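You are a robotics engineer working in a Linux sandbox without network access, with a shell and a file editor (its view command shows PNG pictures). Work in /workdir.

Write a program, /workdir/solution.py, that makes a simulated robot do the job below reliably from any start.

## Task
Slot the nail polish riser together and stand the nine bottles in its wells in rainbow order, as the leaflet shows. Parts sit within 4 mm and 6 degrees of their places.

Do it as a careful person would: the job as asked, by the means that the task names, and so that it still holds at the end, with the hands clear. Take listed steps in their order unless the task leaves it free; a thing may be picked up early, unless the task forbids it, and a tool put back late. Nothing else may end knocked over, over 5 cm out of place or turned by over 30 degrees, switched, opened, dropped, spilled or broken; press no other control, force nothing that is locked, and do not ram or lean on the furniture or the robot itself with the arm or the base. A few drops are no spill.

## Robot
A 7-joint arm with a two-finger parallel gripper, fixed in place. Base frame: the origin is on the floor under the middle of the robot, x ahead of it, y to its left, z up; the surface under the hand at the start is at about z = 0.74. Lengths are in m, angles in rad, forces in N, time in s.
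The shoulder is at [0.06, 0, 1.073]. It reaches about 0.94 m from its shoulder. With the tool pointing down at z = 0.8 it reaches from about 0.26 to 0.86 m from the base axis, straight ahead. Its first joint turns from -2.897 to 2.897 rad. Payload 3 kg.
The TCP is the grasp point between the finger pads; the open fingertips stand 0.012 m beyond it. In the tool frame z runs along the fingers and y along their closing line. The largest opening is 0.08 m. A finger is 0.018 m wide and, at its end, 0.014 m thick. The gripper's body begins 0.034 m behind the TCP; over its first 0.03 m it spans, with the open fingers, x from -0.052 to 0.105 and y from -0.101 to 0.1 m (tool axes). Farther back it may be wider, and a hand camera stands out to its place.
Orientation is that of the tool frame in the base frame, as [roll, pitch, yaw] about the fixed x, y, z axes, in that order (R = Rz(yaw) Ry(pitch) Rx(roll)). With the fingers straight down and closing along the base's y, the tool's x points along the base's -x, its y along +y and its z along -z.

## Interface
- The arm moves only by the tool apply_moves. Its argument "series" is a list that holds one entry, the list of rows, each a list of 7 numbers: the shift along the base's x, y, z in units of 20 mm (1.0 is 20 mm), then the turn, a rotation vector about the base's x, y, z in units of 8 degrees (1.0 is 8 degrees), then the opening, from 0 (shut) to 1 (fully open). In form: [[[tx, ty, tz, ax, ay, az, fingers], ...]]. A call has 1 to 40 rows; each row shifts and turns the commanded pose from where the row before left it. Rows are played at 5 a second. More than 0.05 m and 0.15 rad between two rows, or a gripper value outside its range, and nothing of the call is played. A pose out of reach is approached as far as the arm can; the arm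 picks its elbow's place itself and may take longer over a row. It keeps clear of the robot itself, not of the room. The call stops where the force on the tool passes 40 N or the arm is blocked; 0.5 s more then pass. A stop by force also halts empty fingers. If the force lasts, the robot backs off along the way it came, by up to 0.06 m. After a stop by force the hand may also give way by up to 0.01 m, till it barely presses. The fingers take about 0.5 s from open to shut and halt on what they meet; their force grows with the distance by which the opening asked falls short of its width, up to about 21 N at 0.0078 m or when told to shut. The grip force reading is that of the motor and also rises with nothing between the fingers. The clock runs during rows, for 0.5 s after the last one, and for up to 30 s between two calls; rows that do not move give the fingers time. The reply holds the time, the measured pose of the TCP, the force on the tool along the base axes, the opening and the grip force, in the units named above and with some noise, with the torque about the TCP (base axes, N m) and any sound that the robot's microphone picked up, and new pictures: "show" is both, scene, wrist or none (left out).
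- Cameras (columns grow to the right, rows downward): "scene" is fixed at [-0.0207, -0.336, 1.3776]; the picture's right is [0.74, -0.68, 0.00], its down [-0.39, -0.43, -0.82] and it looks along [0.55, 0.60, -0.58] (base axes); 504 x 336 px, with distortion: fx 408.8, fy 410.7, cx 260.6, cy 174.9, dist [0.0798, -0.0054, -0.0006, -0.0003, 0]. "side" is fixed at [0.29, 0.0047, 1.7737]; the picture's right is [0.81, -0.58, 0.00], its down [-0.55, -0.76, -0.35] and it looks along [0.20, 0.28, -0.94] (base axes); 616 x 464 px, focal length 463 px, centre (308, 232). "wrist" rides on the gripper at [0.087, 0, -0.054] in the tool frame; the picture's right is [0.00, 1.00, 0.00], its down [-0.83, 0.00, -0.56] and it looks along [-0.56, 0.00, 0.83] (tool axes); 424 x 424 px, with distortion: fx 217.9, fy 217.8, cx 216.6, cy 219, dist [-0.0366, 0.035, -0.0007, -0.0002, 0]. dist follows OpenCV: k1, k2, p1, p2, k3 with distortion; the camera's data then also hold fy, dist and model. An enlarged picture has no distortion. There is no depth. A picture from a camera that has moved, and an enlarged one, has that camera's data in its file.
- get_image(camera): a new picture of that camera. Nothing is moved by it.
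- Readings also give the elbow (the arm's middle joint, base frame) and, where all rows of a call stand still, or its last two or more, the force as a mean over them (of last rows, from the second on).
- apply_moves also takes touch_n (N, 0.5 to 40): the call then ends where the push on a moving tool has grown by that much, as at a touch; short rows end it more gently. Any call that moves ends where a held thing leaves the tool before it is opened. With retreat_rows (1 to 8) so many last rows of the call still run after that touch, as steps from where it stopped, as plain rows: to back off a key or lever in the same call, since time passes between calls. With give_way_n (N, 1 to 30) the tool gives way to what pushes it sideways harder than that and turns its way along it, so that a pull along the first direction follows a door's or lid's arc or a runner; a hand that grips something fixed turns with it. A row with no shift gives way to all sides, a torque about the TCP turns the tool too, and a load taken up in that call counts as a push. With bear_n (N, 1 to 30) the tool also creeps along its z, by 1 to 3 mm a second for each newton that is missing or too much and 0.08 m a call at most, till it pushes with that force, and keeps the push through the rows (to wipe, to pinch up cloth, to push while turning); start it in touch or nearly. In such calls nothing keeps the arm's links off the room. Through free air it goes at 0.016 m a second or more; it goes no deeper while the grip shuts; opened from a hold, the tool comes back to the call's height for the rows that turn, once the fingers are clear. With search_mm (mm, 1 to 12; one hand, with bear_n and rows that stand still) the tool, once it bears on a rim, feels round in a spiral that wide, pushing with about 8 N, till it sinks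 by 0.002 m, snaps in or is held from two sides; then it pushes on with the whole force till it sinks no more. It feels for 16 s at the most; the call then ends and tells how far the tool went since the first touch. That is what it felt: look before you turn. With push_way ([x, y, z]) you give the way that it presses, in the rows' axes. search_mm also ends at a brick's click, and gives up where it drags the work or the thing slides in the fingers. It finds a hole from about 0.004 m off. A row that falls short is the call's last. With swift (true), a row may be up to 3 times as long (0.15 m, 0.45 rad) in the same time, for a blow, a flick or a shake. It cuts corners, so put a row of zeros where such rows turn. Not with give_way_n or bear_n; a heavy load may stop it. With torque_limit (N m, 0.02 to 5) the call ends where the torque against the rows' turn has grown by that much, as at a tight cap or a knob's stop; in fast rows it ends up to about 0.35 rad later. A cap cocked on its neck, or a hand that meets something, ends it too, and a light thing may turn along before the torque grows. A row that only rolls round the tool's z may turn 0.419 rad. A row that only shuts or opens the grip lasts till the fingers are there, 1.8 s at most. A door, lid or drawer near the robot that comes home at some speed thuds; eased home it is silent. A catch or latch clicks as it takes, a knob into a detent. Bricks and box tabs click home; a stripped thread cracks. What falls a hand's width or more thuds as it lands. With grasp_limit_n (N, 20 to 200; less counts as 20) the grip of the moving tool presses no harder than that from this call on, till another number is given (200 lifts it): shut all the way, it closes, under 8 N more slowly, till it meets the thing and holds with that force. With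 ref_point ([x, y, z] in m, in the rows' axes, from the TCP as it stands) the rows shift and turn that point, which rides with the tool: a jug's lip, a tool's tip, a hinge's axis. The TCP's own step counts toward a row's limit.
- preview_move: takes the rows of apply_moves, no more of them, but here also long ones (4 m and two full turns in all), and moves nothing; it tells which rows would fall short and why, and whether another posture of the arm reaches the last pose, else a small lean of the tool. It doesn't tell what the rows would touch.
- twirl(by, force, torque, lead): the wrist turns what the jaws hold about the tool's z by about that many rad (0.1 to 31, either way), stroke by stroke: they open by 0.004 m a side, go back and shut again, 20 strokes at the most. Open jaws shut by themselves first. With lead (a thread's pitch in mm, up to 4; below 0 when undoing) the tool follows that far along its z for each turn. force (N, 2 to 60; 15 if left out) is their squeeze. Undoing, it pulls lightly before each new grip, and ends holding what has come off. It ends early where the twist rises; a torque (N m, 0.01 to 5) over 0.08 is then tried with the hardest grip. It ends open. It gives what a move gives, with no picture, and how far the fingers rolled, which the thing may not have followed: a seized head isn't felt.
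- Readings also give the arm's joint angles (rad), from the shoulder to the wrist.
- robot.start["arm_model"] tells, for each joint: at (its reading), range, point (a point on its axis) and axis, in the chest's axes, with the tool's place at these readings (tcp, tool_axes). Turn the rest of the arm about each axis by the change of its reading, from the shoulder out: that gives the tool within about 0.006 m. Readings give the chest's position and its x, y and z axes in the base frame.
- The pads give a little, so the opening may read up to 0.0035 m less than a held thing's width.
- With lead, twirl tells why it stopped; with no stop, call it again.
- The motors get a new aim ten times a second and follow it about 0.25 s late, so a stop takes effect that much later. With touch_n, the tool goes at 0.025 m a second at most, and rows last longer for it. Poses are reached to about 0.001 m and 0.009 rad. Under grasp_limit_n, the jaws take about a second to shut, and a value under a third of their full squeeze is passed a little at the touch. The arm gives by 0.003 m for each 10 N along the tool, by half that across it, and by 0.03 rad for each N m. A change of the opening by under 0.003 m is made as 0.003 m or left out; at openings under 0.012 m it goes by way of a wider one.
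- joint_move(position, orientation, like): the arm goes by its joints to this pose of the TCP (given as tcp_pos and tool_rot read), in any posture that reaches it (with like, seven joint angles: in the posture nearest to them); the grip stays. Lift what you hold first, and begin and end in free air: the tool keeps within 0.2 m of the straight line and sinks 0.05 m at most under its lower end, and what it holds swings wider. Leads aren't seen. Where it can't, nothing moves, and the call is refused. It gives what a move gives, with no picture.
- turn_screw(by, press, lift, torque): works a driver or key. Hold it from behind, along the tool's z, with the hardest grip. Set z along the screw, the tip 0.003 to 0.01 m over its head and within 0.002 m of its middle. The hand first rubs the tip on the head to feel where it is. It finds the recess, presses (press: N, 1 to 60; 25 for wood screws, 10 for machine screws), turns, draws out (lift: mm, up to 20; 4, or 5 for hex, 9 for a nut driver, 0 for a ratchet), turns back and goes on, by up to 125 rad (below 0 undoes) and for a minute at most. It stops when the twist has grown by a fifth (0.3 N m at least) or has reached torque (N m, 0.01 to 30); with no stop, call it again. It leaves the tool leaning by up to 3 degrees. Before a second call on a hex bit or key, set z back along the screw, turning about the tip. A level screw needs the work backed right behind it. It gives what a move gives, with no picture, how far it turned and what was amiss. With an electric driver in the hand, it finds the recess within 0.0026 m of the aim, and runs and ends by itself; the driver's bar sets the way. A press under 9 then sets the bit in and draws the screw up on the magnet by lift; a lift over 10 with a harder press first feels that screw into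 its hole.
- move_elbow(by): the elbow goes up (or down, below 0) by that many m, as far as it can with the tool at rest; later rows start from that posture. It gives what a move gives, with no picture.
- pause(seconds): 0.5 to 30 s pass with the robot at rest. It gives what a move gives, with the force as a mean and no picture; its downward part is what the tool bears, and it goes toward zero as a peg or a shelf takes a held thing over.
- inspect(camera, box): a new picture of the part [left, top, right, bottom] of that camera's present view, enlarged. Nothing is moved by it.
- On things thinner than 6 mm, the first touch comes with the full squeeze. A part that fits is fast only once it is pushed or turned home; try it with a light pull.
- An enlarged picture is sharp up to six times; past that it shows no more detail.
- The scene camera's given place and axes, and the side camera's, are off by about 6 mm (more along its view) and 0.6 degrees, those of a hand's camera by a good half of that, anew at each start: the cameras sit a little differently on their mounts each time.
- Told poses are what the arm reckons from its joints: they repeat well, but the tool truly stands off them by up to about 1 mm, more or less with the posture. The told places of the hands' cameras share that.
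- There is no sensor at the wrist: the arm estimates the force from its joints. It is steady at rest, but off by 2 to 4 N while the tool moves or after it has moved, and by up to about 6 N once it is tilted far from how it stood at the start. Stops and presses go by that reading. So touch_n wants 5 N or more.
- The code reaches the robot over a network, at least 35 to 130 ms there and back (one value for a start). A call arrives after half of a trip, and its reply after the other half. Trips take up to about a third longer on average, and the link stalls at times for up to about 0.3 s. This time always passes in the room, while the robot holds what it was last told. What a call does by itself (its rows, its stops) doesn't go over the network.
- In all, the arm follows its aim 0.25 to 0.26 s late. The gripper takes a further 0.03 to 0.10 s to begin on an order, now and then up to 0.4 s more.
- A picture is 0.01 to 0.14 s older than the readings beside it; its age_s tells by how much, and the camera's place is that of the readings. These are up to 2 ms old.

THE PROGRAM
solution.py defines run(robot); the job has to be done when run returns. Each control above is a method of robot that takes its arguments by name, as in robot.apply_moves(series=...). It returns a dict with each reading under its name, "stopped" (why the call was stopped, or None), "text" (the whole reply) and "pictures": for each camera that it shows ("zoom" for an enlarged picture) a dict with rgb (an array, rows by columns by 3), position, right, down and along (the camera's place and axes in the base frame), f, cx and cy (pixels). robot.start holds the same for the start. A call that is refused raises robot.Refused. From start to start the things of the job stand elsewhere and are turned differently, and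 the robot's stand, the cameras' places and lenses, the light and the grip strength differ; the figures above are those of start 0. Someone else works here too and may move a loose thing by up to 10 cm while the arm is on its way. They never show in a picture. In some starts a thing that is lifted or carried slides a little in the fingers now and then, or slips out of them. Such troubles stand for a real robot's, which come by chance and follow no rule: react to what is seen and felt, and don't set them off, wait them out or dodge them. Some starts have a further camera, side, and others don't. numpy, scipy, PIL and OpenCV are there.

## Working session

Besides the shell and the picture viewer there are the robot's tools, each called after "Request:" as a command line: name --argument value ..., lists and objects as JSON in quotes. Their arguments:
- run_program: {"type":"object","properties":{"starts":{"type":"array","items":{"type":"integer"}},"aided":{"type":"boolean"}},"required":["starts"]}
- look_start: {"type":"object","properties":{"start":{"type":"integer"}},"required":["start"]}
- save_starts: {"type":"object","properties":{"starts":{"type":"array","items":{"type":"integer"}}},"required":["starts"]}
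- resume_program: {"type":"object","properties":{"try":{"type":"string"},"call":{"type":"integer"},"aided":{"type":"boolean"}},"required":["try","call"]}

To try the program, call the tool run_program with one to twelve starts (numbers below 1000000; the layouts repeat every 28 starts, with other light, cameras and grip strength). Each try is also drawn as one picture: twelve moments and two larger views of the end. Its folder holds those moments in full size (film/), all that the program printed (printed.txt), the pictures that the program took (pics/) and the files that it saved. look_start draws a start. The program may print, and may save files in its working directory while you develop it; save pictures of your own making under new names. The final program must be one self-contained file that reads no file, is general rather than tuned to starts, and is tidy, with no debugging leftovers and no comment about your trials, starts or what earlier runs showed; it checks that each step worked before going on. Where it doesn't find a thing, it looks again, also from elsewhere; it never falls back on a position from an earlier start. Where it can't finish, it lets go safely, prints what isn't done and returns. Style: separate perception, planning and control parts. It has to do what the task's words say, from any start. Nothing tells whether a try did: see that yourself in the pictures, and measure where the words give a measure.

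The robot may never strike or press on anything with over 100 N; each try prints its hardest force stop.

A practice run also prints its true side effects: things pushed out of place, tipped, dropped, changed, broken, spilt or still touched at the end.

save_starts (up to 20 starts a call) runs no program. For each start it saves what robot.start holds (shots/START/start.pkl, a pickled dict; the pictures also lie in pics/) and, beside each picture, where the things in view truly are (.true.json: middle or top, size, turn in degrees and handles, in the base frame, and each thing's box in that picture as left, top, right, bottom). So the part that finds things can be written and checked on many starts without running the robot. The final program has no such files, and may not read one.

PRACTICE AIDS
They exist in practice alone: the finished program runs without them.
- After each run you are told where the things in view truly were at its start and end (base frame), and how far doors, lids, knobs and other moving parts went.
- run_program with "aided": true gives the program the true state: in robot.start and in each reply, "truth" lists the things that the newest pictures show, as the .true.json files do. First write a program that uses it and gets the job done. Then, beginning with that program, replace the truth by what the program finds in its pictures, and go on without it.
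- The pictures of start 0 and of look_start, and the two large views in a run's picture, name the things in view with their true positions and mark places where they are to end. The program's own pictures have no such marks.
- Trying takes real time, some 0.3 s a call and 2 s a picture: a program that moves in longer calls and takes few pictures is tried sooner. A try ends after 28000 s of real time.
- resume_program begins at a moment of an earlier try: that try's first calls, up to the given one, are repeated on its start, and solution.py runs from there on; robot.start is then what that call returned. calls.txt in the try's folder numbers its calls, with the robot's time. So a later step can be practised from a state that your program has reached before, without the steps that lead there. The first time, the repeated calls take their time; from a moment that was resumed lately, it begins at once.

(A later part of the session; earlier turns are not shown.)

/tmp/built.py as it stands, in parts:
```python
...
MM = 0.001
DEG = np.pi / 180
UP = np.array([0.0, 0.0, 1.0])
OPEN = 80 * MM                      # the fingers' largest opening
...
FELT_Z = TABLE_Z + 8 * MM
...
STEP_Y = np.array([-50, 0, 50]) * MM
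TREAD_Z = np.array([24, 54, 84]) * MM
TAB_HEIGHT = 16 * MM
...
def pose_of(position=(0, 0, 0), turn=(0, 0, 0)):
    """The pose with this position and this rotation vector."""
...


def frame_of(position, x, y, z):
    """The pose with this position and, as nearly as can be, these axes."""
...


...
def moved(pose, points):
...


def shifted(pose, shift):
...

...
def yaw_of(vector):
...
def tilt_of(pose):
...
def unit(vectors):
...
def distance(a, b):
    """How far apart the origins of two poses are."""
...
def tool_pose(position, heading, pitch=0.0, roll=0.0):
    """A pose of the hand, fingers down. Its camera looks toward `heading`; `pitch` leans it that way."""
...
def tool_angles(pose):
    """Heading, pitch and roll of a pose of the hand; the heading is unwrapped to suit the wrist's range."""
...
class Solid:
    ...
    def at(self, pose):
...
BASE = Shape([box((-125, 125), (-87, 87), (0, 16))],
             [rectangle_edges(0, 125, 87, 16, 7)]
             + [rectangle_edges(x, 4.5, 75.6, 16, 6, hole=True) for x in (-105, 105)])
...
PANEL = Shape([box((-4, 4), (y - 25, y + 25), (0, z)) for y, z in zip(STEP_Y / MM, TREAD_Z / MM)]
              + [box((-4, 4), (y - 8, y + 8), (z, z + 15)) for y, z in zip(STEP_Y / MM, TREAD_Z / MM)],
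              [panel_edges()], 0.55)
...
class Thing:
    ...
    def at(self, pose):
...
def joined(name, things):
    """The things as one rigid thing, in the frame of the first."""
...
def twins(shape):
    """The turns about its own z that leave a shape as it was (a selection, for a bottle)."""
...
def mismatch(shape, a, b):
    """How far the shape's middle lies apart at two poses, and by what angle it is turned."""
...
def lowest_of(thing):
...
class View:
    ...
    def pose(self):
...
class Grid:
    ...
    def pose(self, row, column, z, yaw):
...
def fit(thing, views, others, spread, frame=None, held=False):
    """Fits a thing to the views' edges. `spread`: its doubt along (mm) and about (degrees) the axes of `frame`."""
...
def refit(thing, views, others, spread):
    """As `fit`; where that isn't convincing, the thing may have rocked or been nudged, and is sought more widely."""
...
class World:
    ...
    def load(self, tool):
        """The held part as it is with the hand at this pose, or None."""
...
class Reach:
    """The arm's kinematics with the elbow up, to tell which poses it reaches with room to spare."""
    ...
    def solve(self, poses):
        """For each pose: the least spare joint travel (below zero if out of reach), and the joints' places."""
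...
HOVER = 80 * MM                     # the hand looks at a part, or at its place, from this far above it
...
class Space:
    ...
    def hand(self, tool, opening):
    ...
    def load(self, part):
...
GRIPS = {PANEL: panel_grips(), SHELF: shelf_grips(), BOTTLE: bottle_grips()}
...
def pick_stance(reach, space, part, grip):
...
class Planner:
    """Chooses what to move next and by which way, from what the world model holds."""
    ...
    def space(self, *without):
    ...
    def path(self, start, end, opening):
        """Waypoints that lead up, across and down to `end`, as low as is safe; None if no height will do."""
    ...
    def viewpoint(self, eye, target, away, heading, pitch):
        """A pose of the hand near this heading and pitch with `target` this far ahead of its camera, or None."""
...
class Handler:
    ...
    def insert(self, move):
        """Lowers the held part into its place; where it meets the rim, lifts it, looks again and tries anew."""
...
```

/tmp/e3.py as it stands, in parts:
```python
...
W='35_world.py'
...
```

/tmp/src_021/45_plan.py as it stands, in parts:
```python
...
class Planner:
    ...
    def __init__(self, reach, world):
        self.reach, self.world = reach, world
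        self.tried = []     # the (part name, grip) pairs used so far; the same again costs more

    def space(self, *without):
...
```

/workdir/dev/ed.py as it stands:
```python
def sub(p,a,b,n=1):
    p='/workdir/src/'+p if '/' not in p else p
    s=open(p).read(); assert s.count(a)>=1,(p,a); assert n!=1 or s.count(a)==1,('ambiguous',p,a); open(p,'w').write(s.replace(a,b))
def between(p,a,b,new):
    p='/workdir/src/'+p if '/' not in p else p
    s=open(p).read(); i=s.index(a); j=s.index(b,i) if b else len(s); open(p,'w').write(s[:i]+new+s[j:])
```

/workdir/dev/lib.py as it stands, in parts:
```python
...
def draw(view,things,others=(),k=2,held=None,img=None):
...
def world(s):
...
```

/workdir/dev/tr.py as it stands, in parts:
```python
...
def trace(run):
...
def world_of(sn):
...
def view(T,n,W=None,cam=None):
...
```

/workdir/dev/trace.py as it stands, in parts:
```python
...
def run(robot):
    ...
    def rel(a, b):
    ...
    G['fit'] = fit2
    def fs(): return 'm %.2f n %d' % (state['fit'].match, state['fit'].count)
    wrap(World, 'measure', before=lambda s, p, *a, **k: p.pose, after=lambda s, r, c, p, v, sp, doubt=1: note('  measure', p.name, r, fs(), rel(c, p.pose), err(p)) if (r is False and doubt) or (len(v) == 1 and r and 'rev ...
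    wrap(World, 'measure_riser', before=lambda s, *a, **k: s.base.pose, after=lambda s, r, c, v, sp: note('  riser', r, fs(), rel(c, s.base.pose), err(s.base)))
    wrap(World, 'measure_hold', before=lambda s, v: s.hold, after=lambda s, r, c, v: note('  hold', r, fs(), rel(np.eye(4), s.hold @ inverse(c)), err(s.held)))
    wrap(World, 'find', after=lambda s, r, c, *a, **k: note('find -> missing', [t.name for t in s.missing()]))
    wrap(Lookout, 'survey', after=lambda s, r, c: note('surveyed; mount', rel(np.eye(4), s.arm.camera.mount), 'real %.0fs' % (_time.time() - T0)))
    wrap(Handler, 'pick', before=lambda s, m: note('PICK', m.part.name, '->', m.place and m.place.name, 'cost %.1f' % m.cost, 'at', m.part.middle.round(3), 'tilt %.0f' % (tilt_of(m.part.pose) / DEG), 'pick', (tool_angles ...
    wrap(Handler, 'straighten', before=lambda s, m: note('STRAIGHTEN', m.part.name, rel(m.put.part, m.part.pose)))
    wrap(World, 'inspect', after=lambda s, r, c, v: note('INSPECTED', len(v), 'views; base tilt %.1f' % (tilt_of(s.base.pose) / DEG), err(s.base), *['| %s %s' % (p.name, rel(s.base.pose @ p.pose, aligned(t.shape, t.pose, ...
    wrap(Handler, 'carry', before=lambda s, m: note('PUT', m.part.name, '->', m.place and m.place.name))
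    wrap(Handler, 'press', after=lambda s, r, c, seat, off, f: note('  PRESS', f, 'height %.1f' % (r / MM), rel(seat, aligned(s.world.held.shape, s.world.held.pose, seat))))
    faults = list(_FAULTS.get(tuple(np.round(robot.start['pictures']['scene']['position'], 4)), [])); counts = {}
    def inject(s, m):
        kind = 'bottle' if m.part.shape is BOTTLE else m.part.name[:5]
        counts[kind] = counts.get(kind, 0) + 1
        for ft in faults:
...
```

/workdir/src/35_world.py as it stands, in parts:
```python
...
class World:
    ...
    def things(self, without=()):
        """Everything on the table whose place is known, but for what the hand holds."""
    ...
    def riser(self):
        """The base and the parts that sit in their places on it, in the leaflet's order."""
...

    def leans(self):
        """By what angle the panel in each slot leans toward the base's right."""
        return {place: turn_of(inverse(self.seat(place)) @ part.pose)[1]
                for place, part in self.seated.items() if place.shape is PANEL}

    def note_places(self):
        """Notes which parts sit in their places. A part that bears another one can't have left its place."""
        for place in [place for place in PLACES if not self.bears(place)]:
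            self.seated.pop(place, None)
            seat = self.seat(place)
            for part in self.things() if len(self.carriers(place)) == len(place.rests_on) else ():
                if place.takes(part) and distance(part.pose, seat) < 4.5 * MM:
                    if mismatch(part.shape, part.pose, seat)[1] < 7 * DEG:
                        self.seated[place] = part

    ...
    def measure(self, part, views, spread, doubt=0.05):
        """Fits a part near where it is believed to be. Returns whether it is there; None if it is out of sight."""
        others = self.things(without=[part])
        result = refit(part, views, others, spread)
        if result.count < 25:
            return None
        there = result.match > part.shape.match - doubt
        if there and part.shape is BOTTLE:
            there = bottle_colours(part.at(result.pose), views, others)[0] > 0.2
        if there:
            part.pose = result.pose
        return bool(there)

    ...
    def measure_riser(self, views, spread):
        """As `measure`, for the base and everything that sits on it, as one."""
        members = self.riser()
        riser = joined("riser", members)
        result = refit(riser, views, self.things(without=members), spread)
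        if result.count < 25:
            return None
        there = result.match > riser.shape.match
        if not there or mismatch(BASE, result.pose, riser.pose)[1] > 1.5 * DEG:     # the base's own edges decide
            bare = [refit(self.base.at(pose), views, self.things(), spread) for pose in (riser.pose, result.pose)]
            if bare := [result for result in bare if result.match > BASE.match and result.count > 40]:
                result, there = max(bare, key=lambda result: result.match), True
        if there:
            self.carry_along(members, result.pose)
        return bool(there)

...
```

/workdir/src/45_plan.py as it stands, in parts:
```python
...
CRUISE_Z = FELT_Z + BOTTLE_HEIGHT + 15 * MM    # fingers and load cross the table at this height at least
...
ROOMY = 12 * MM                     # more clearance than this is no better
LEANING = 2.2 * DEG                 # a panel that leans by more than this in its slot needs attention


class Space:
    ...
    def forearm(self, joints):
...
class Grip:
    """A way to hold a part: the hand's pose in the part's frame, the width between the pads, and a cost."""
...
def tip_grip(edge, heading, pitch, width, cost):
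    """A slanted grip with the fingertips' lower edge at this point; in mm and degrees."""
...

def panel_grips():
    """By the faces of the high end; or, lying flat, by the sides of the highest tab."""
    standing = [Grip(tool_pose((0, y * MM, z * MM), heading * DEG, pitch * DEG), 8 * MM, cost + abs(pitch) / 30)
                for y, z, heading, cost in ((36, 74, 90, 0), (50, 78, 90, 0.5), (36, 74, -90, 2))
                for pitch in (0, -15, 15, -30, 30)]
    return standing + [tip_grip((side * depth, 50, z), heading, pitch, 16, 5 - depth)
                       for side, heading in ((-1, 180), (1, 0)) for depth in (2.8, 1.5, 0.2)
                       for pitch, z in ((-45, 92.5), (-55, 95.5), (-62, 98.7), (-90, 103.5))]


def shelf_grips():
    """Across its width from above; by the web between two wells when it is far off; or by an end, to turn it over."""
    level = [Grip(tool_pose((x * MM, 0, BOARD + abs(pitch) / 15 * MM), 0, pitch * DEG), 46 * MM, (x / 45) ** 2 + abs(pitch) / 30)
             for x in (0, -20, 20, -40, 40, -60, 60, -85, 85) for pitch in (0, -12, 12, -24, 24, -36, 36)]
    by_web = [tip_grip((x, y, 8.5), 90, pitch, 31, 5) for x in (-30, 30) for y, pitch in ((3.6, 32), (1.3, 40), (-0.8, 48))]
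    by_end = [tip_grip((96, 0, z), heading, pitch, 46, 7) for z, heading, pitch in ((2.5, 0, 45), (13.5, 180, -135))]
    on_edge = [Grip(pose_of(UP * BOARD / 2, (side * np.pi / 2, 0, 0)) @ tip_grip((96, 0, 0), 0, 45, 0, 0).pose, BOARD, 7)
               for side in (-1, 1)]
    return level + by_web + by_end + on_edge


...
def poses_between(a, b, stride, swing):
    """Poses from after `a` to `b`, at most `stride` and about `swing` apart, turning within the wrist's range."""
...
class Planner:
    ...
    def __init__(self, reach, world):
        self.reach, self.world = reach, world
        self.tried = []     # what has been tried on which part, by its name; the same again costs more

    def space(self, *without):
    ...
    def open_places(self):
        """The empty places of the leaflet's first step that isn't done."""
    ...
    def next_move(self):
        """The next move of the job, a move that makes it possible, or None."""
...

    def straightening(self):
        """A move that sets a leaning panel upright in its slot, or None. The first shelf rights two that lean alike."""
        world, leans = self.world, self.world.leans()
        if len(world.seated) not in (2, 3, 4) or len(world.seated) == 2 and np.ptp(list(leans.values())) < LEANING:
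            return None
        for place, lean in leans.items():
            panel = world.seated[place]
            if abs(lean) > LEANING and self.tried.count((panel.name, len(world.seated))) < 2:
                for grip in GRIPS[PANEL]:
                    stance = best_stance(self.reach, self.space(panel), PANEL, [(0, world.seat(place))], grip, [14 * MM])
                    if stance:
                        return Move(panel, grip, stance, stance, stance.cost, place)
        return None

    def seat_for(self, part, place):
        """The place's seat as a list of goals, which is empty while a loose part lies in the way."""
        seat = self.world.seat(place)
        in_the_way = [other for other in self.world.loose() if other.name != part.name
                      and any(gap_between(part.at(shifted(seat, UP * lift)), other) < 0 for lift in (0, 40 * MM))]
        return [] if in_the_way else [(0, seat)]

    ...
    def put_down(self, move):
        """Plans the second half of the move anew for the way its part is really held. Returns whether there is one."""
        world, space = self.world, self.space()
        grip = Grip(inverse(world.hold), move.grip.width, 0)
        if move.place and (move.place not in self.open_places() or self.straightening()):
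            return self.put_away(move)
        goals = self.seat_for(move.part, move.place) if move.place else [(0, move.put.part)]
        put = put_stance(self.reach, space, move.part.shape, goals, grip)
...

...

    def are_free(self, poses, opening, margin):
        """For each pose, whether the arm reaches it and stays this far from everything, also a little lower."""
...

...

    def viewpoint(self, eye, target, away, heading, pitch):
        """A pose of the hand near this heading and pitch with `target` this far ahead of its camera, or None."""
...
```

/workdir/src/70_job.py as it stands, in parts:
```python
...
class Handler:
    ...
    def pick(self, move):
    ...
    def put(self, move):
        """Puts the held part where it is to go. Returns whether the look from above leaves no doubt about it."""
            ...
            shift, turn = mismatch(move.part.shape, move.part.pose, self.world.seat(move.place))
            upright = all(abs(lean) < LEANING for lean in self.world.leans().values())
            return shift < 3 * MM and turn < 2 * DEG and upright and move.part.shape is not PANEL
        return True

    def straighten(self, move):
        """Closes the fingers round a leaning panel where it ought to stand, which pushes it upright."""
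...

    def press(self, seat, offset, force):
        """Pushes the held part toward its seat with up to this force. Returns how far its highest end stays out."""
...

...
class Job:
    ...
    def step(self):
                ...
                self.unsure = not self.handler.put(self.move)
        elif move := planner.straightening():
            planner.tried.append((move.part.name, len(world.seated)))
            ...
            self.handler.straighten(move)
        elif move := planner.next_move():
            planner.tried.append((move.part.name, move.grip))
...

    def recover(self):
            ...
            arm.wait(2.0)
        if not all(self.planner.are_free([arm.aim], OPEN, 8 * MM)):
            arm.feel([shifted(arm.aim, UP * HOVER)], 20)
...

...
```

View /workdir/runs/022_start13/film.png

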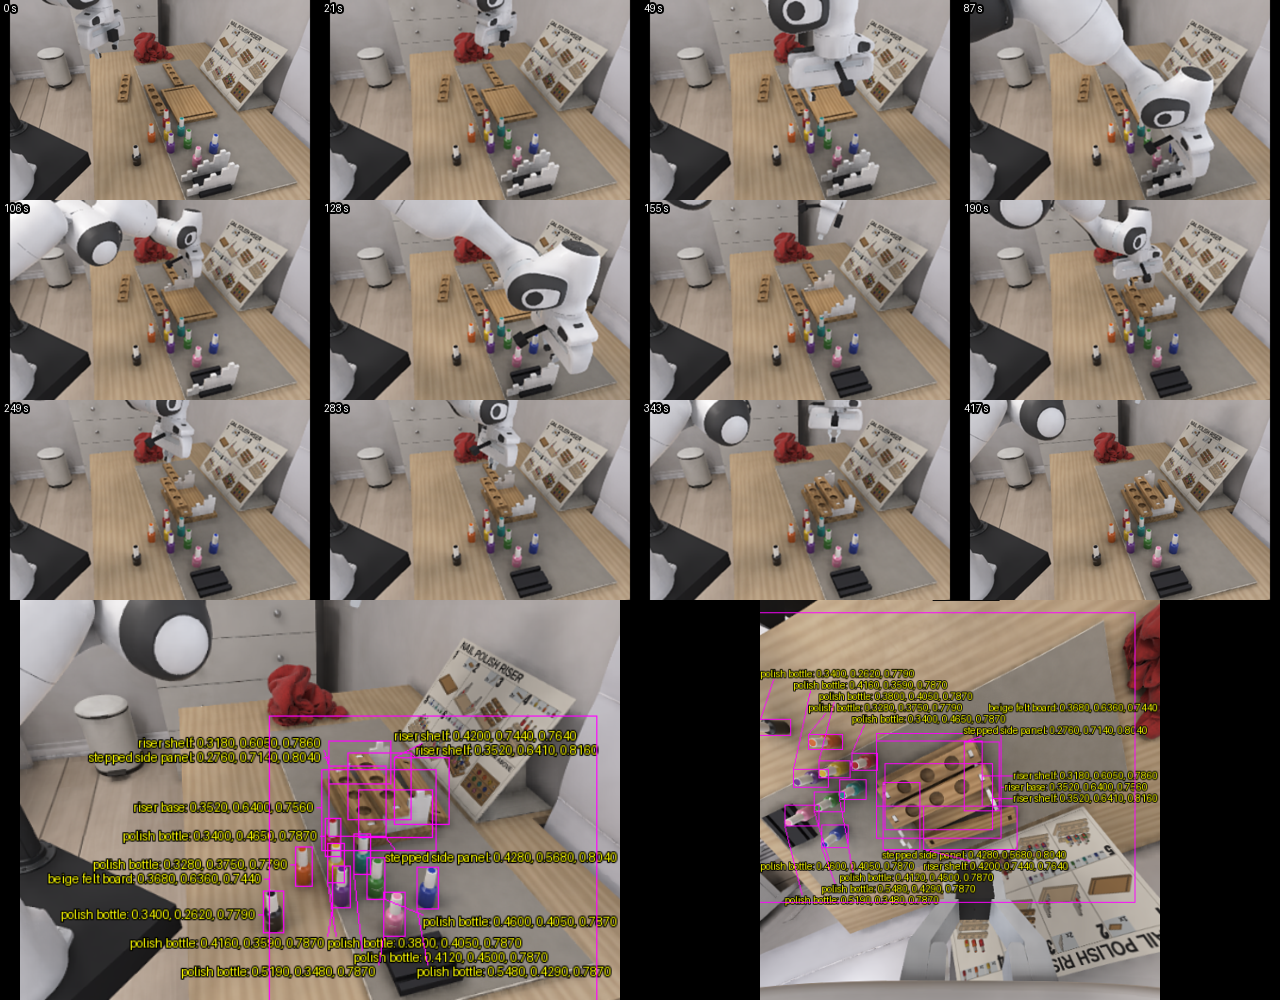

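```bash
cd /workdir; grep -E "PRESS|SETB|PICK" runs/022_start52/trace.txt | cut -c1-150 | sed -n 5,14p;  cat > /tmp/t50.py <<'E'
import sys; sys.path.insert(0,'/workdir/dev')
from tr import *
import time
T=trace(sys.argv[1]); W=world_of(T['end'])
P=Planner(Reach(T['start']),W)
p=W.by[sys.argv[2]]; print(p.pose.round(3), p.lost)
sp=P.space(p)
print([round(sp.load(p.at(shifted(p.pose, UP*l)))/MM,1) for l in (0,.01,.025,.05)])
for g in GRIPS[p.shape]:
  for tw in twins(p.shape):
    tool=p.pose@tw@g.pose
    lean=np.arccos(np.clip(-tool[2,2],-1,1))/DEG
    if lean<68:
        s=pick_stance(P.reach,sp,p,g)
        print(g.width,round(g.cost,1),'lean %.0f roll %.2f'%(lean,tool[2,1]),(tool[:3,3]/MM).round(),'spare',P.reach.solve([tool,shifted(tool,UP*HOVER)])[0].round(2),'room %.1f'%(sp.hand(tool,g.width+5*MM)/MM), s and round(s.cost,1))
E
python /tmp/t50.py 022_start20 'panel 1' | head -5; python /tmp/t50.py 022_start20 'panel 2' | head -20; python dev/shows.py o 1.3 3 022_start20:89,91,123
```

```text
  81   191 PICK shelf 3 -> bottom shelf cost 0.3 at [0.44  0.444 0.752] tilt 2 pick [119.   1.  -2.] put [187.   3.   0.] open 62 real 725s
  88   209 SETBACK stopped in row 9: the held thing left the tool; the commanded pose is now the measured one
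  95   235 PICK shelf 2 -> bottom shelf cost 0.4 at [0.667 0.419 0.755] tilt 1 pick [90. -0.  1.] put [187.   3.   0.] open 62 real 896s
 108   258   PRESS 7 height 5.1 [-1.9  0.   0.7 -0.3 -2.  -0.1]
 110   260   PRESS 14 height 0.6 [-1.1 -0.5  0.1  0.1 -0.2 -0.1]
 117   272 PICK shelf 1 -> middle shelf cost 0.1 at [0.59  0.419 0.755] tilt 1 pick [90.  0.  1.] put [187.   3.   0.] open 62 real 1075s
 130   298   PRESS 7 height 2.4 [-1.  -0.   1.2 -0.3 -0.5 -0.2]
 133   301 PICK shelf 3 -> top shelf cost 0.5 at [0.454 0.35  0.752] tilt 3 pick [-44.  -2.   2.] put [187.   3.   0.] open 62 real 1258s
 146   332   PRESS 7 height 1.2 [-1.8 -0.2  0.3  0.  -0.4 -0.1]
 149   336 PICK orange -> orange cost 0.1 at [ 0.628 -0.157  0.786] tilt 0 pick [-44.  -0.   0.] put [ 7. -3.  0.] open 34 real 1488s
[[ 0.89 -0.45  0.01  0.21]
 [ 0.45  0.89 -0.    0.61]
 [-0.01  0.    1.    0.75]
 [ 0.    0.    0.    1.  ]] False
[np.float64(-2.0), np.float64(0.2), np.float64(15.1), np.float64(39.9)]
[[ 0.16  0.95 -0.25  0.46]
 [ 0.19  0.21  0.96  0.5 ]
 [ 0.97 -0.2  -0.14  0.78]
 [ 0.    0.    0.    1.  ]] False
[np.float64(26.7), np.float64(27.8), np.float64(30.9), np.float64(34.2)]
0.016 2.2 lean 54 roll 0.20 [484. 608. 766.] spare [-1. -1.] room -1000.0 None
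0.016 2.2 lean 45 roll 0.20 [484. 608. 766.] spare [-1. -1.] room -1000.0 None
0.016 2.2 lean 38 roll 0.20 [484. 609. 765.] spare [-1. -1.] room -1000.0 None
0.016 2.2 lean 14 roll 0.20 [484. 607. 763.] spare [0.11 0.2 ] room -1000.0 None
0.016 3.5 lean 54 roll 0.20 [485. 608. 767.] spare [-1. -1.] room -1000.0 None
0.016 3.5 lean 45 roll 0.20 [485. 608. 767.] spare [-1. -1.] room -1000.0 None
0.016 3.5 lean 38 roll 0.20 [484. 610. 767.] spare [-1. -1.] room -1000.0 None
0.016 3.5 lean 14 roll 0.20 [484. 607. 764.] spare [0.11 0.19] room -1000.0 None
0.016 4.8 lean 54 roll 0.20 [485. 608. 768.] spare [-1. -1.] room -1000.0 None
0.016 4.8 lean 45 roll 0.20 [485. 609. 768.] spare [-1. -1.] room -1000.0 None
0.016 4.8 lean 38 roll 0.20 [484. 610. 768.] spare [-1. -1.] room -1000.0 None
0.016 4.8 lean 14 roll 0.20 [484. 608. 765.] spare [0.11 0.19] room -1000.0 None
ok
```

View /tmp/v/s.png

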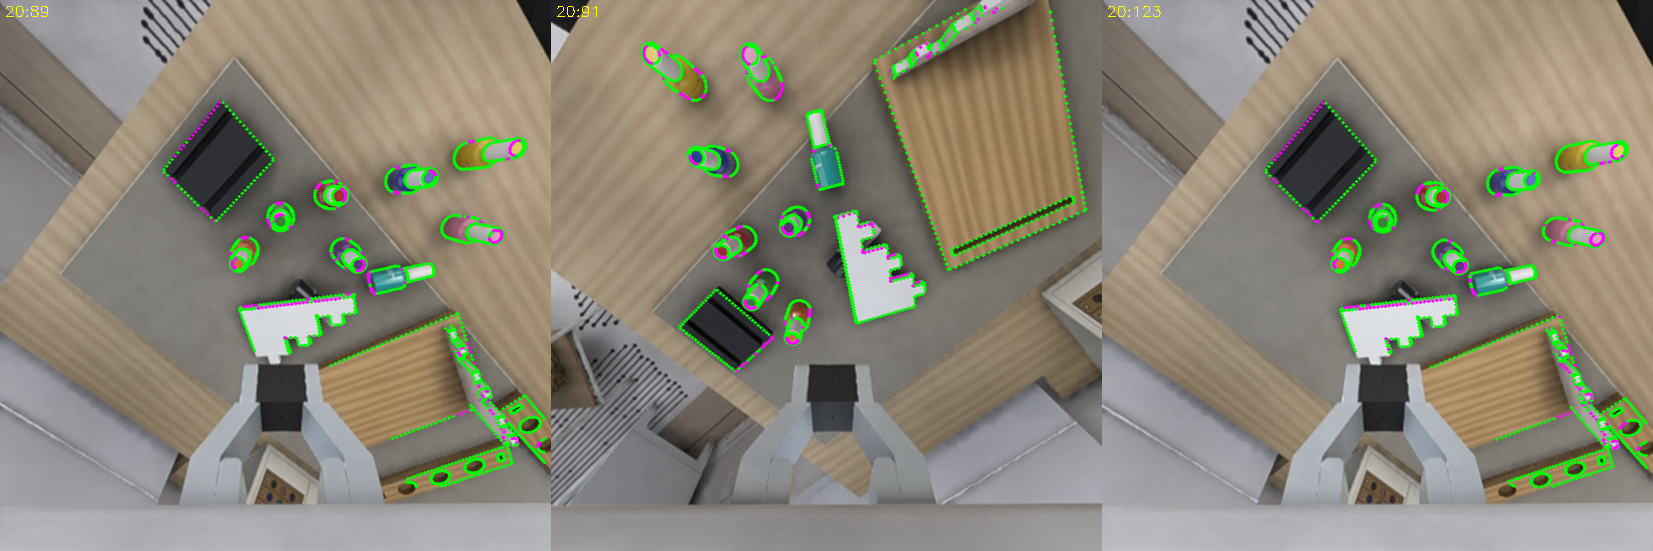

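```bash
cd /workdir; cat > /tmp/t53.py <<'E'
import sys; sys.path.insert(0,'/workdir/dev')
from tr import *
for run,n in (('022_start13',144),('022_start11',56)):
    T=trace(run); R=Reach(T['start']); l=T['by'][n]; W=world_of(l['world']); P=Planner(R,W)
    ps=[shifted(l['tool'],UP*h) for h in np.arange(0,.2,.02)]
    sp,j=R.solve(ps); print(run,np.array([p[2,3] for p in ps]),sp,np.linalg.norm(j[:,4]-j[:,1],axis=1).round(3))
T=trace('022_start13'); l=T['by'][144]; W=world_of(l['world']); P=Planner(Reach(T['start']),W)
eye=pose_of((.087,0,-.054))@frame_of((0,0,0),(0,1,0),(-.83,0,-.56),(-.56,0,.83))
for x in (-.3,0,.3):
    t=moved(W.felt,(x,-.12,.008)); v=P.viewpoint(eye,t,.46,yaw_of(t),23*DEG); print(v[:3,3], [p[:3,3] for p in P.path(l['tool'],v,.08)])
E
python /tmp/t53.py; grep -c "fell short" runs/0[12]*/printed.txt | grep -v ":0"
```

```text
022_start13 [1.03 1.05 1.07 1.09 1.11 1.13 1.15 1.17 1.19 1.21] [ 0.17  0.08 -0.1  -1.   -1.   -1.   -1.   -1.   -1.   -1.  ] [0.71 0.71 0.72 0.72 0.72 0.72 0.71 0.72 0.72 0.71]
022_start11 [0.9  0.92 0.94 0.96 0.98 1.   1.02 1.04 1.06 1.08] [ 0.25  0.24  0.22  0.19  0.15  0.1   0.02 -0.19 -0.19 -1.  ] [0.7  0.7  0.7  0.71 0.71 0.71 0.72 0.72 0.72 0.72]
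[0.06 0.67 1.11] [array([0.28, 0.71, 1.11]), array([0.13, 0.5 , 1.11]), array([0.06, 0.67, 1.11]), array([0.06, 0.67, 1.11])]
[0.27 0.52 1.12] [array([0.28, 0.71, 1.12]), array([0.27, 0.52, 1.12]), array([0.27, 0.52, 1.12])]
[0.47 0.32 1.12] [array([0.28, 0.71, 1.12]), array([0.47, 0.32, 1.12]), array([0.47, 0.32, 1.12])]
runs/018_start0/printed.txt:1
runs/018_start1/printed.txt:1
runs/022_start11/printed.txt:2
runs/022_start13/printed.txt:1
```

```bash
cd /workdir; cat > /tmp/e3.py <<'E'
import sys; sys.path.insert(0,'/workdir/dev')
from ed import *
between('45_plan.py','    def are_free(','    def viewpoint(','''    def are_free(self, poses, opening, margin, least_spare=-0.05):
        """For each pose, whether the arm reaches it and stays this far from everything, also a little lower."""
        space = self.space()
        spare, joints = self.reach.solve(poses)
        for pose, travel, links in zip(poses, spare, joints):
            lower = shifted(pose, -UP * 15 * MM)
            load = self.world.load(lower)
            yield (travel >= least_spare and min(space.hand(lower, opening), space.forearm(links)) > margin
                   and (load is None or min(space.load(load), lowest_of(load) - FELT_Z) > margin))

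    def path(self, start, end, opening):
        """Waypoints that lead up, across and down to `end`, level if the arm's reach allows; None if there is no way."""
        load = self.world.load(start)
        hanging = start[2, 3] - lowest_of(load) if load else 20 * MM
        lowest = CRUISE_Z + hanging if distance(start, end) > 30 * MM else 0
        low, high = (max(z, lowest) for z in sorted((start[2, 3], end[2, 3])))
        heights = [*np.arange(high, 1.25, 15 * MM), *np.arange(high, low - 1 * MM, -15 * MM), low]
        middle = (start[:3, 3] + end[:3, 3]) / 2
        detour = tool_pose((*unit(middle[:2]) * 0.52, 0), (tool_angles(start)[0] + tool_angles(end)[0]) / 2)
        least_spare = min(-0.05, *self.reach.solve([start])[0])
        for corners, height in itertools.product(([start, end], [start, detour, end]), heights):
            raised = [shifted(pose, UP * max(0, height - pose[2, 3])) for pose in corners]
            poses = [pose for a, b in zip(raised, raised[1:]) for pose in poses_between(a, b, 30 * MM, 0.2)]
            if self.reach.solve(raised[:1])[0][0] >= least_spare and all(self.are_free(poses, opening, 8 * MM, least_spare)):
                return raised + [end]
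        return None

''')
between('45_plan.py','    def straightening(self):','    def seat_for(','')
sub('45_plan.py','''LEANING = 2.2 * DEG                 # a panel that leans by more than this in its slot needs attention
''','')
sub('45_plan.py','''        self.tried = []     # what has been tried on which part, by its name; the same again costs more
''','''        self.tried = []     # the (part name, grip) pairs used so far; the same again costs more
''')
sub('45_plan.py','''        if move.place and (move.place not in self.open_places() or self.straightening()):''','''        if move.place and move.place not in self.open_places():''')
between('45_plan.py','def panel_grips():','def shelf_grips','''def panel_grips():
    """By the faces of the high end; lying, by the sides of the highest tab, or from its foot to a lower tab."""
    standing = [Grip(tool_pose((0, y * MM, z * MM), heading * DEG, pitch * DEG), 8 * MM, cost + abs(pitch) / 30)
                for y, z, heading, cost in ((36, 74, 90, 0), (50, 78, 90, 0.5), (36, 74, -90, 2))
                for pitch in (0, -15, 15, -30, 30)]
    by_tab = [tip_grip((side * depth, 50, z), heading, pitch, 16, 5 - depth)
              for side, heading in ((-1, 180), (1, 0)) for depth in (2.8, 1.5, 0.2)
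              for pitch, z in ((-45, 92.5), (-55, 95.5), (-62, 98.7), (-90, 103.5))]
    across = [Grip(pose_of((0, y, height / 2), (0, side * np.pi / 2, 0)) @ tool_pose(UP * (12 - depth) * MM, heading * DEG),
                   height, 7 - depth)
              for y, height in zip(STEP_Y[:2], TREAD_Z + TAB_HEIGHT)
              for side in (-1, 1) for heading in (-90, 90) for depth in (2.8, 0.2)]
    return standing + by_tab + across


''')
between('35_world.py','    def leans(self):','    def note_places','')
between('35_world.py','        if not there or mismatch(BASE, result.pose','        if there:\n            self.carry_along','''        shift, turn = mismatch(BASE, result.pose, riser.pose)
        if not there or shift > 2.5 * MM or turn > 1.5 * DEG:       # it may be only the parts on it that have swayed
            bare = refit(self.base, views, self.things(), spread)
            rival = there and fit(self.base.at(result.pose), views, self.things(), [0.5] * 6).match
            if bare.count > 40 and bare.match > max(BASE.match, rival + 0.05):
                result, there = bare, True
''')
between('70_job.py','    def straighten(self, move):','    def press(','')
sub('70_job.py','''            upright = all(abs(lean) < LEANING for lean in self.world.leans().values())
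            return shift < 3 * MM and turn < 2 * DEG and upright and move.part.shape is not PANEL
''','''            tied = len(self.world.seated) > 3       # panels may lean in their slots till the first shelf rights them
            return shift < 3 * MM and turn < 2 * DEG and tied
''')
between('70_job.py','        elif move := planner.straightening():','        elif move := planner.next_move','')
sub('70_job.py','self.planner.are_free([arm.aim], OPEN, 8 * MM))','self.planner.are_free([arm.aim], OPEN, 8 * MM, -np.inf))')
s=open('/workdir/dev/trace.py').read()
s=''.join(l for l in s.splitlines(True) if "'straighten'" not in l); open('/workdir/dev/trace.py','w').write(s)
E
python /tmp/e3.py; python /tmp/t53.py | tail -3; cat > /tmp/t54.py <<'E'
import sys; sys.path.insert(0,'/workdir/dev')
from tr import *
for run,n in (('021_start24',92),('022_start80',89)):
    T=trace(run); v,W=view(T,n); b=W.base.pose
    print(W.measure_riser([v],(1,1,.5,.2,.2,.4)), rel(b,W.base.pose), tilt_of(W.base.pose)/DEG)
T=trace('022_start20'); W=world_of(T['end'])
P=Planner(Reach(T['start']),W)
for i in range(4):
    t=time.time(); m=P.next_move(); print(m and (m.part.name,m.place and m.place.name,m.cost,m.grip.width, tool_angles(m.pick.tool)/DEG, tool_angles(m.put.tool)/DEG),time.time()-t)
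    if not m: break
    m.part.pose=m.put.part; W.note_places()
E
python /tmp/t54.py
```

```text
[0.06 0.67 1.11] [array([0.28, 0.71, 1.06]), array([0.06, 0.67, 1.11]), array([0.06, 0.67, 1.11])]
[0.27 0.52 1.12] [array([0.28, 0.71, 1.07]), array([0.27, 0.52, 1.12]), array([0.27, 0.52, 1.12])]
[0.47 0.32 1.12] [array([0.28, 0.71, 1.07]), array([0.47, 0.32, 1.12]), array([0.47, 0.32, 1.12])]
True [-0.35  0.17 -0.34 -0.05 -0.02 -0.06] 2.8224674797168356
True [ 4.75  0.47  0.4  -0.25 -0.21 -0.11] 3.0289588593004213
('panel 2', None, np.float64(6.6350931152475106), np.float64(0.07), array([12.7 , 11.74, -8.39]), array([-44.92,   0.  ,   0.  ])) 22.662533283233643
('panel 2', None, np.float64(4.045), 0.016, array([45.08, 28.  , -0.  ]), array([225.08, -62.  ,  -0.  ])) 7.744876861572266
('panel 2', 'right panel', np.float64(1.3915368310077894), 0.008, array([135.08, -15.  ,   0.  ]), array([116.6 , -15.09,  -0.16])) 0.14438700675964355
('shelf 3', 'bottom shelf', np.float64(0.017474722463395233), 0.046, array([104.73,  -0.23,   0.04]), array([26.69, -0.11,  0.09])) 1.6344776153564453
```

```bash
cd /workdir; cat > /tmp/t55.py <<'E'
import sys; sys.path.insert(0,'/workdir/dev')
from tr import *
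T=trace('022_start80'); v,W=view(T,89); b=W.base.pose; sp=(1,1,.5,.2,.2,.4)
r=refit(joined('r',W.riser()),[v],W.things(without=W.riser()),sp); print(r.match,r.count,rel(b,r.pose))
r2=refit(W.base,[v],W.things(),sp); print(r2.match,r2.count,rel(b,r2.pose))
r3=fit(W.base.at(r.pose),[v],W.things(),[.5]*6); print(r3.match,r3.count,rel(b,r3.pose))
im=draw(v,W.things(),W.things(),k=2); cv2.imwrite('/tmp/v/s.png',im[...,::-1])
E
python /tmp/t55.py
```

```text
0.7350941256206599 112 [ 4.75  0.47  0.4  -0.25 -0.21 -0.11]
0.8281876552073355 59 [ 0.1   0.4   0.07  0.02 -0.09 -0.1 ]
0.780191234889185 68 [ 4.77  0.53  0.35 -0.28 -0.31 -0.17]
```

View /tmp/v/s.png

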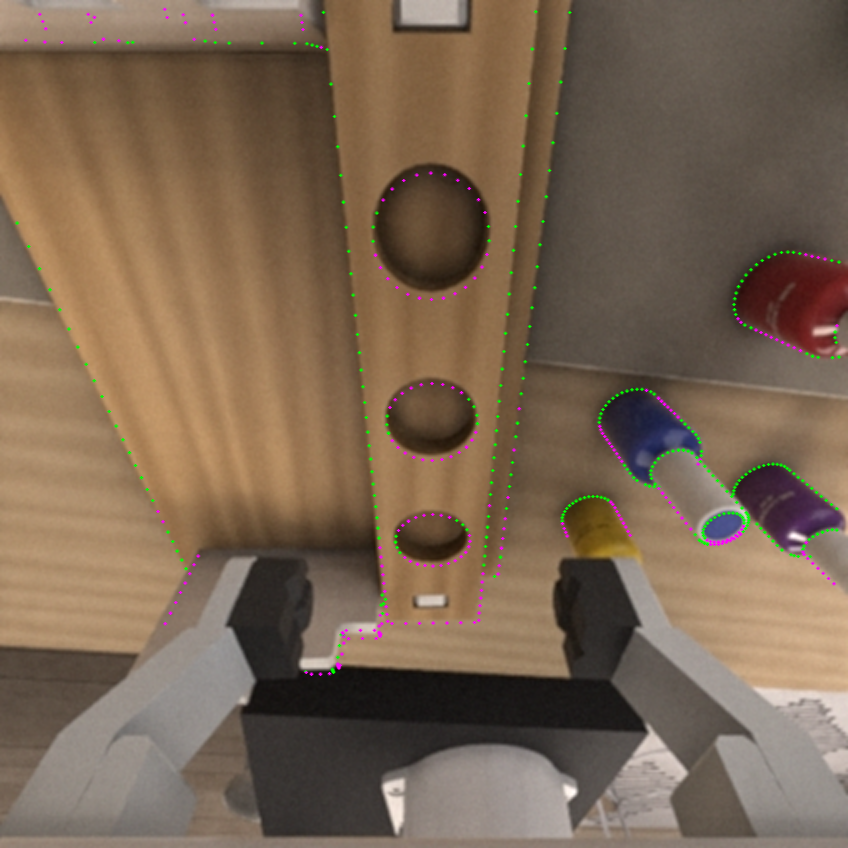

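```bash
cd /workdir; cat > /tmp/e4.py <<'E'
import sys; sys.path.insert(0,'/workdir/dev')
from ed import *
between('35_world.py','        if not there or shift > 2.5 * MM','        if there:\n            self.carry_along','''        swayed = len(self.seated) <= 2 and (shift > 2.5 * MM or turn > 1.5 * DEG)     # as panels do without a shelf
        if swayed or not there:
            bare = refit(self.base, views, self.things(), spread)
            if bare.match > BASE.match and bare.count > 40:
                result, there = bare, True
''')
E
python /tmp/e4.py; sed -i 's/^for i in range(4)/for i in range(0)/' /tmp/t54.py; python /tmp/t54.py; grep -vE '^ +[0-9]+ +[0-9]+ +(hold|riser) True|measure .* True' runs/022_start3/trace.txt | cut -c1-170 | sed -n '/INJECT drop after 10/,+12p'; python dev/shows.py o 1.3 3 022_start3:219,221,225
```

```text
True [-0.35  0.17 -0.34 -0.05 -0.02 -0.06] 2.8224674797168356
True [ 0.1   0.4   0.07  0.02 -0.09 -0.1 ] 2.868924202742184
 175   430 INJECT drop after 10 rows
 177   430 SETBACK injected: the held thing left the tool
 182   446 find -> missing []
 184   453   measure blue False m 0.47 n 314 [ 0. -0. -0.  0. -0.  0.] err [ 16.6   7.4 -22.6] tilt 9.4/0
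 184   453 PICK orange -> orange cost 3.2 at [ 0.631 -0.024  0.764] tilt 90 pick [-127.   32.   -0.] put [108. -58.  -0.] open 34 real 1862s
 190   469 PUT orange -> orange
 198   488   PRESS 7 height 1.4 [ 0.5  0.4  1.4  0.  -0.  -0. ]
 201   492 PICK green -> green cost 0.9 at [ 0.467 -0.101  0.78 ] tilt 0 pick [ 48. -10.   0.] put [ 48. -10.  -0.] open 34 real 1976s
 207   512 PUT green -> green
 214   524   PRESS 7 height 1.0 [ 1.   0.9  0.9 -0.1 -0.4  0. ]
 217   527 PICK blue -> blue cost 4.0 at [0.578 0.244 0.84 ] tilt 9 pick [120. -32. -11.] put [ 63. -34.  -0.] open 23 real 2079s
 219   539   measure blue False m 0.38 n 106 [ 0. -0. -0.  0. -0.  0.] err [ 16.6   6.4 -22.6] tilt 9.4/0
 219   539 SETBACK blue is no longer where it was
ok
```

View /tmp/v/s.png

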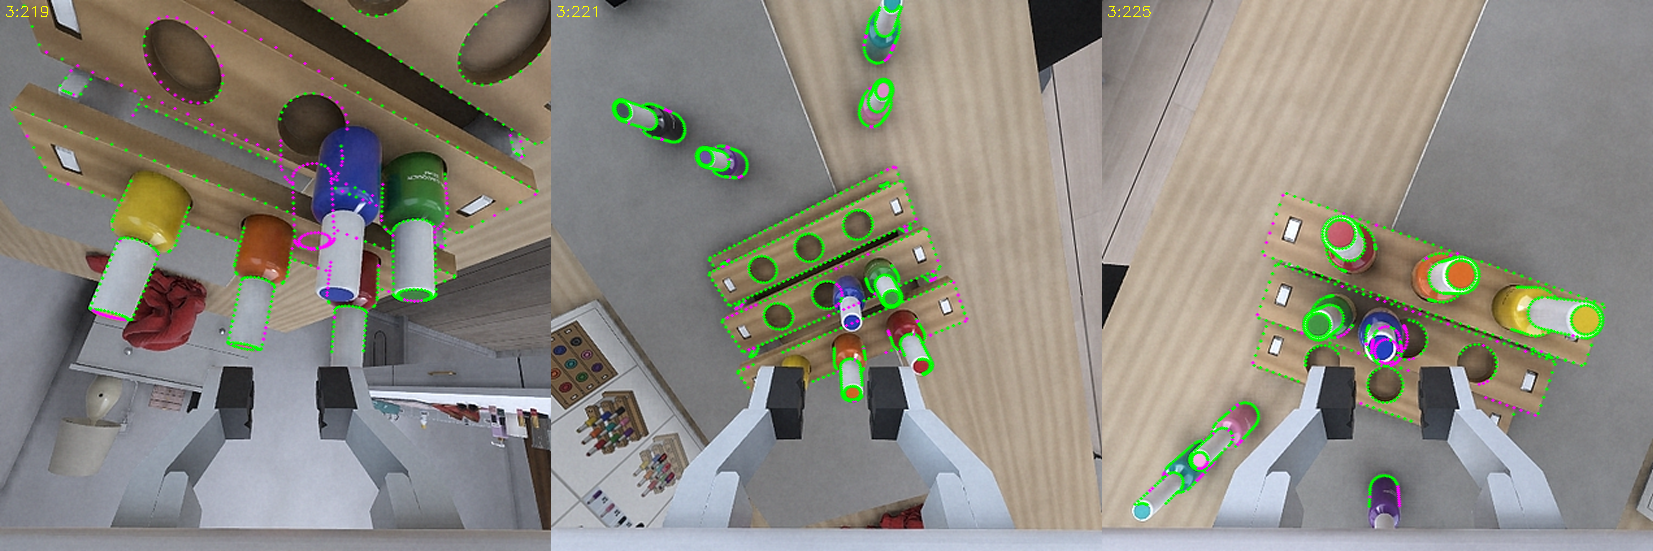

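```bash
cd /workdir; grep -vE '^ +[0-9]+ +[0-9]+ +(hold|riser) True|measure .* True|PRESS|PUT' runs/022_start3/trace.txt | cut -c1-150 | sed -n '11,32p'
```

```text
  92   212 PICK shelf 1 -> top shelf cost 2.7 at [0.714 0.521 0.755] tilt 1 pick [ 90. -12.   1.] put [183. -12.  -0.] open 62 real 852s
 108   242 PICK yellow -> yellow cost 0.0 at [0.554 0.068 0.787] tilt 0 pick [37.  0.  0.] put [3. 0. 0.] open 34 real 979s
 124   270 PICK orange -> orange cost 0.1 at [ 0.678 -0.056  0.788] tilt 0 pick [-35.   0.  -0.] put [3. 0. 0.] open 34 real 1116s
 130   282 INJECT drop after 6 rows
 132   282 SETBACK injected: the held thing left the tool
 137   297 find -> missing []
 139   307 PICK red -> red cost 0.1 at [0.616 0.007 0.788] tilt 0 pick [31. -0.  0.] put [3. 0. 0.] open 34 real 1284s
 155   333 PICK green -> None cost 0.6 at [ 0.579 -0.057  0.788] tilt 1 pick [-6.  0.  1.] put [-90.   0.   0.] open 34 real 1507s
 169   388 PICK blue -> None cost 1.1 at [0.554 0.006 0.788] tilt 0 pick [1. 0. 0.] put [-45.   0.   0.] open 34 real 1709s
 175   430 INJECT drop after 10 rows
 177   430 SETBACK injected: the held thing left the tool
 182   446 find -> missing []
 184   453   measure blue False m 0.47 n 314 [ 0. -0. -0.  0. -0.  0.] err [ 16.6   7.4 -22.6] tilt 9.4/0
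 184   453 PICK orange -> orange cost 3.2 at [ 0.631 -0.024  0.764] tilt 90 pick [-127.   32.   -0.] put [108. -58.  -0.] open 34 real 1862s
 201   492 PICK green -> green cost 0.9 at [ 0.467 -0.101  0.78 ] tilt 0 pick [ 48. -10.   0.] put [ 48. -10.  -0.] open 34 real 1976s
 217   527 PICK blue -> blue cost 4.0 at [0.578 0.244 0.84 ] tilt 9 pick [120. -32. -11.] put [ 63. -34.  -0.] open 23 real 2079s
 219   539   measure blue False m 0.38 n 106 [ 0. -0. -0.  0. -0.  0.] err [ 16.6   6.4 -22.6] tilt 9.4/0
 219   539 SETBACK blue is no longer where it was
 223   548 find -> missing []
 223   548 PICK blue -> blue cost 3.9 at [0.565 0.236 0.854] tilt 1 pick [-67.  34.   1.] put [-42.  34.  -1.] open 23 real 2131s
 225   561 SETBACK blue lies a little differently
 225   561 PICK blue -> blue cost 2.3 at [0.56  0.239 0.86 ] tilt 2 pick [ 53. -11.   1.] put [78. -9. -0.] open 34 real 2160s
```

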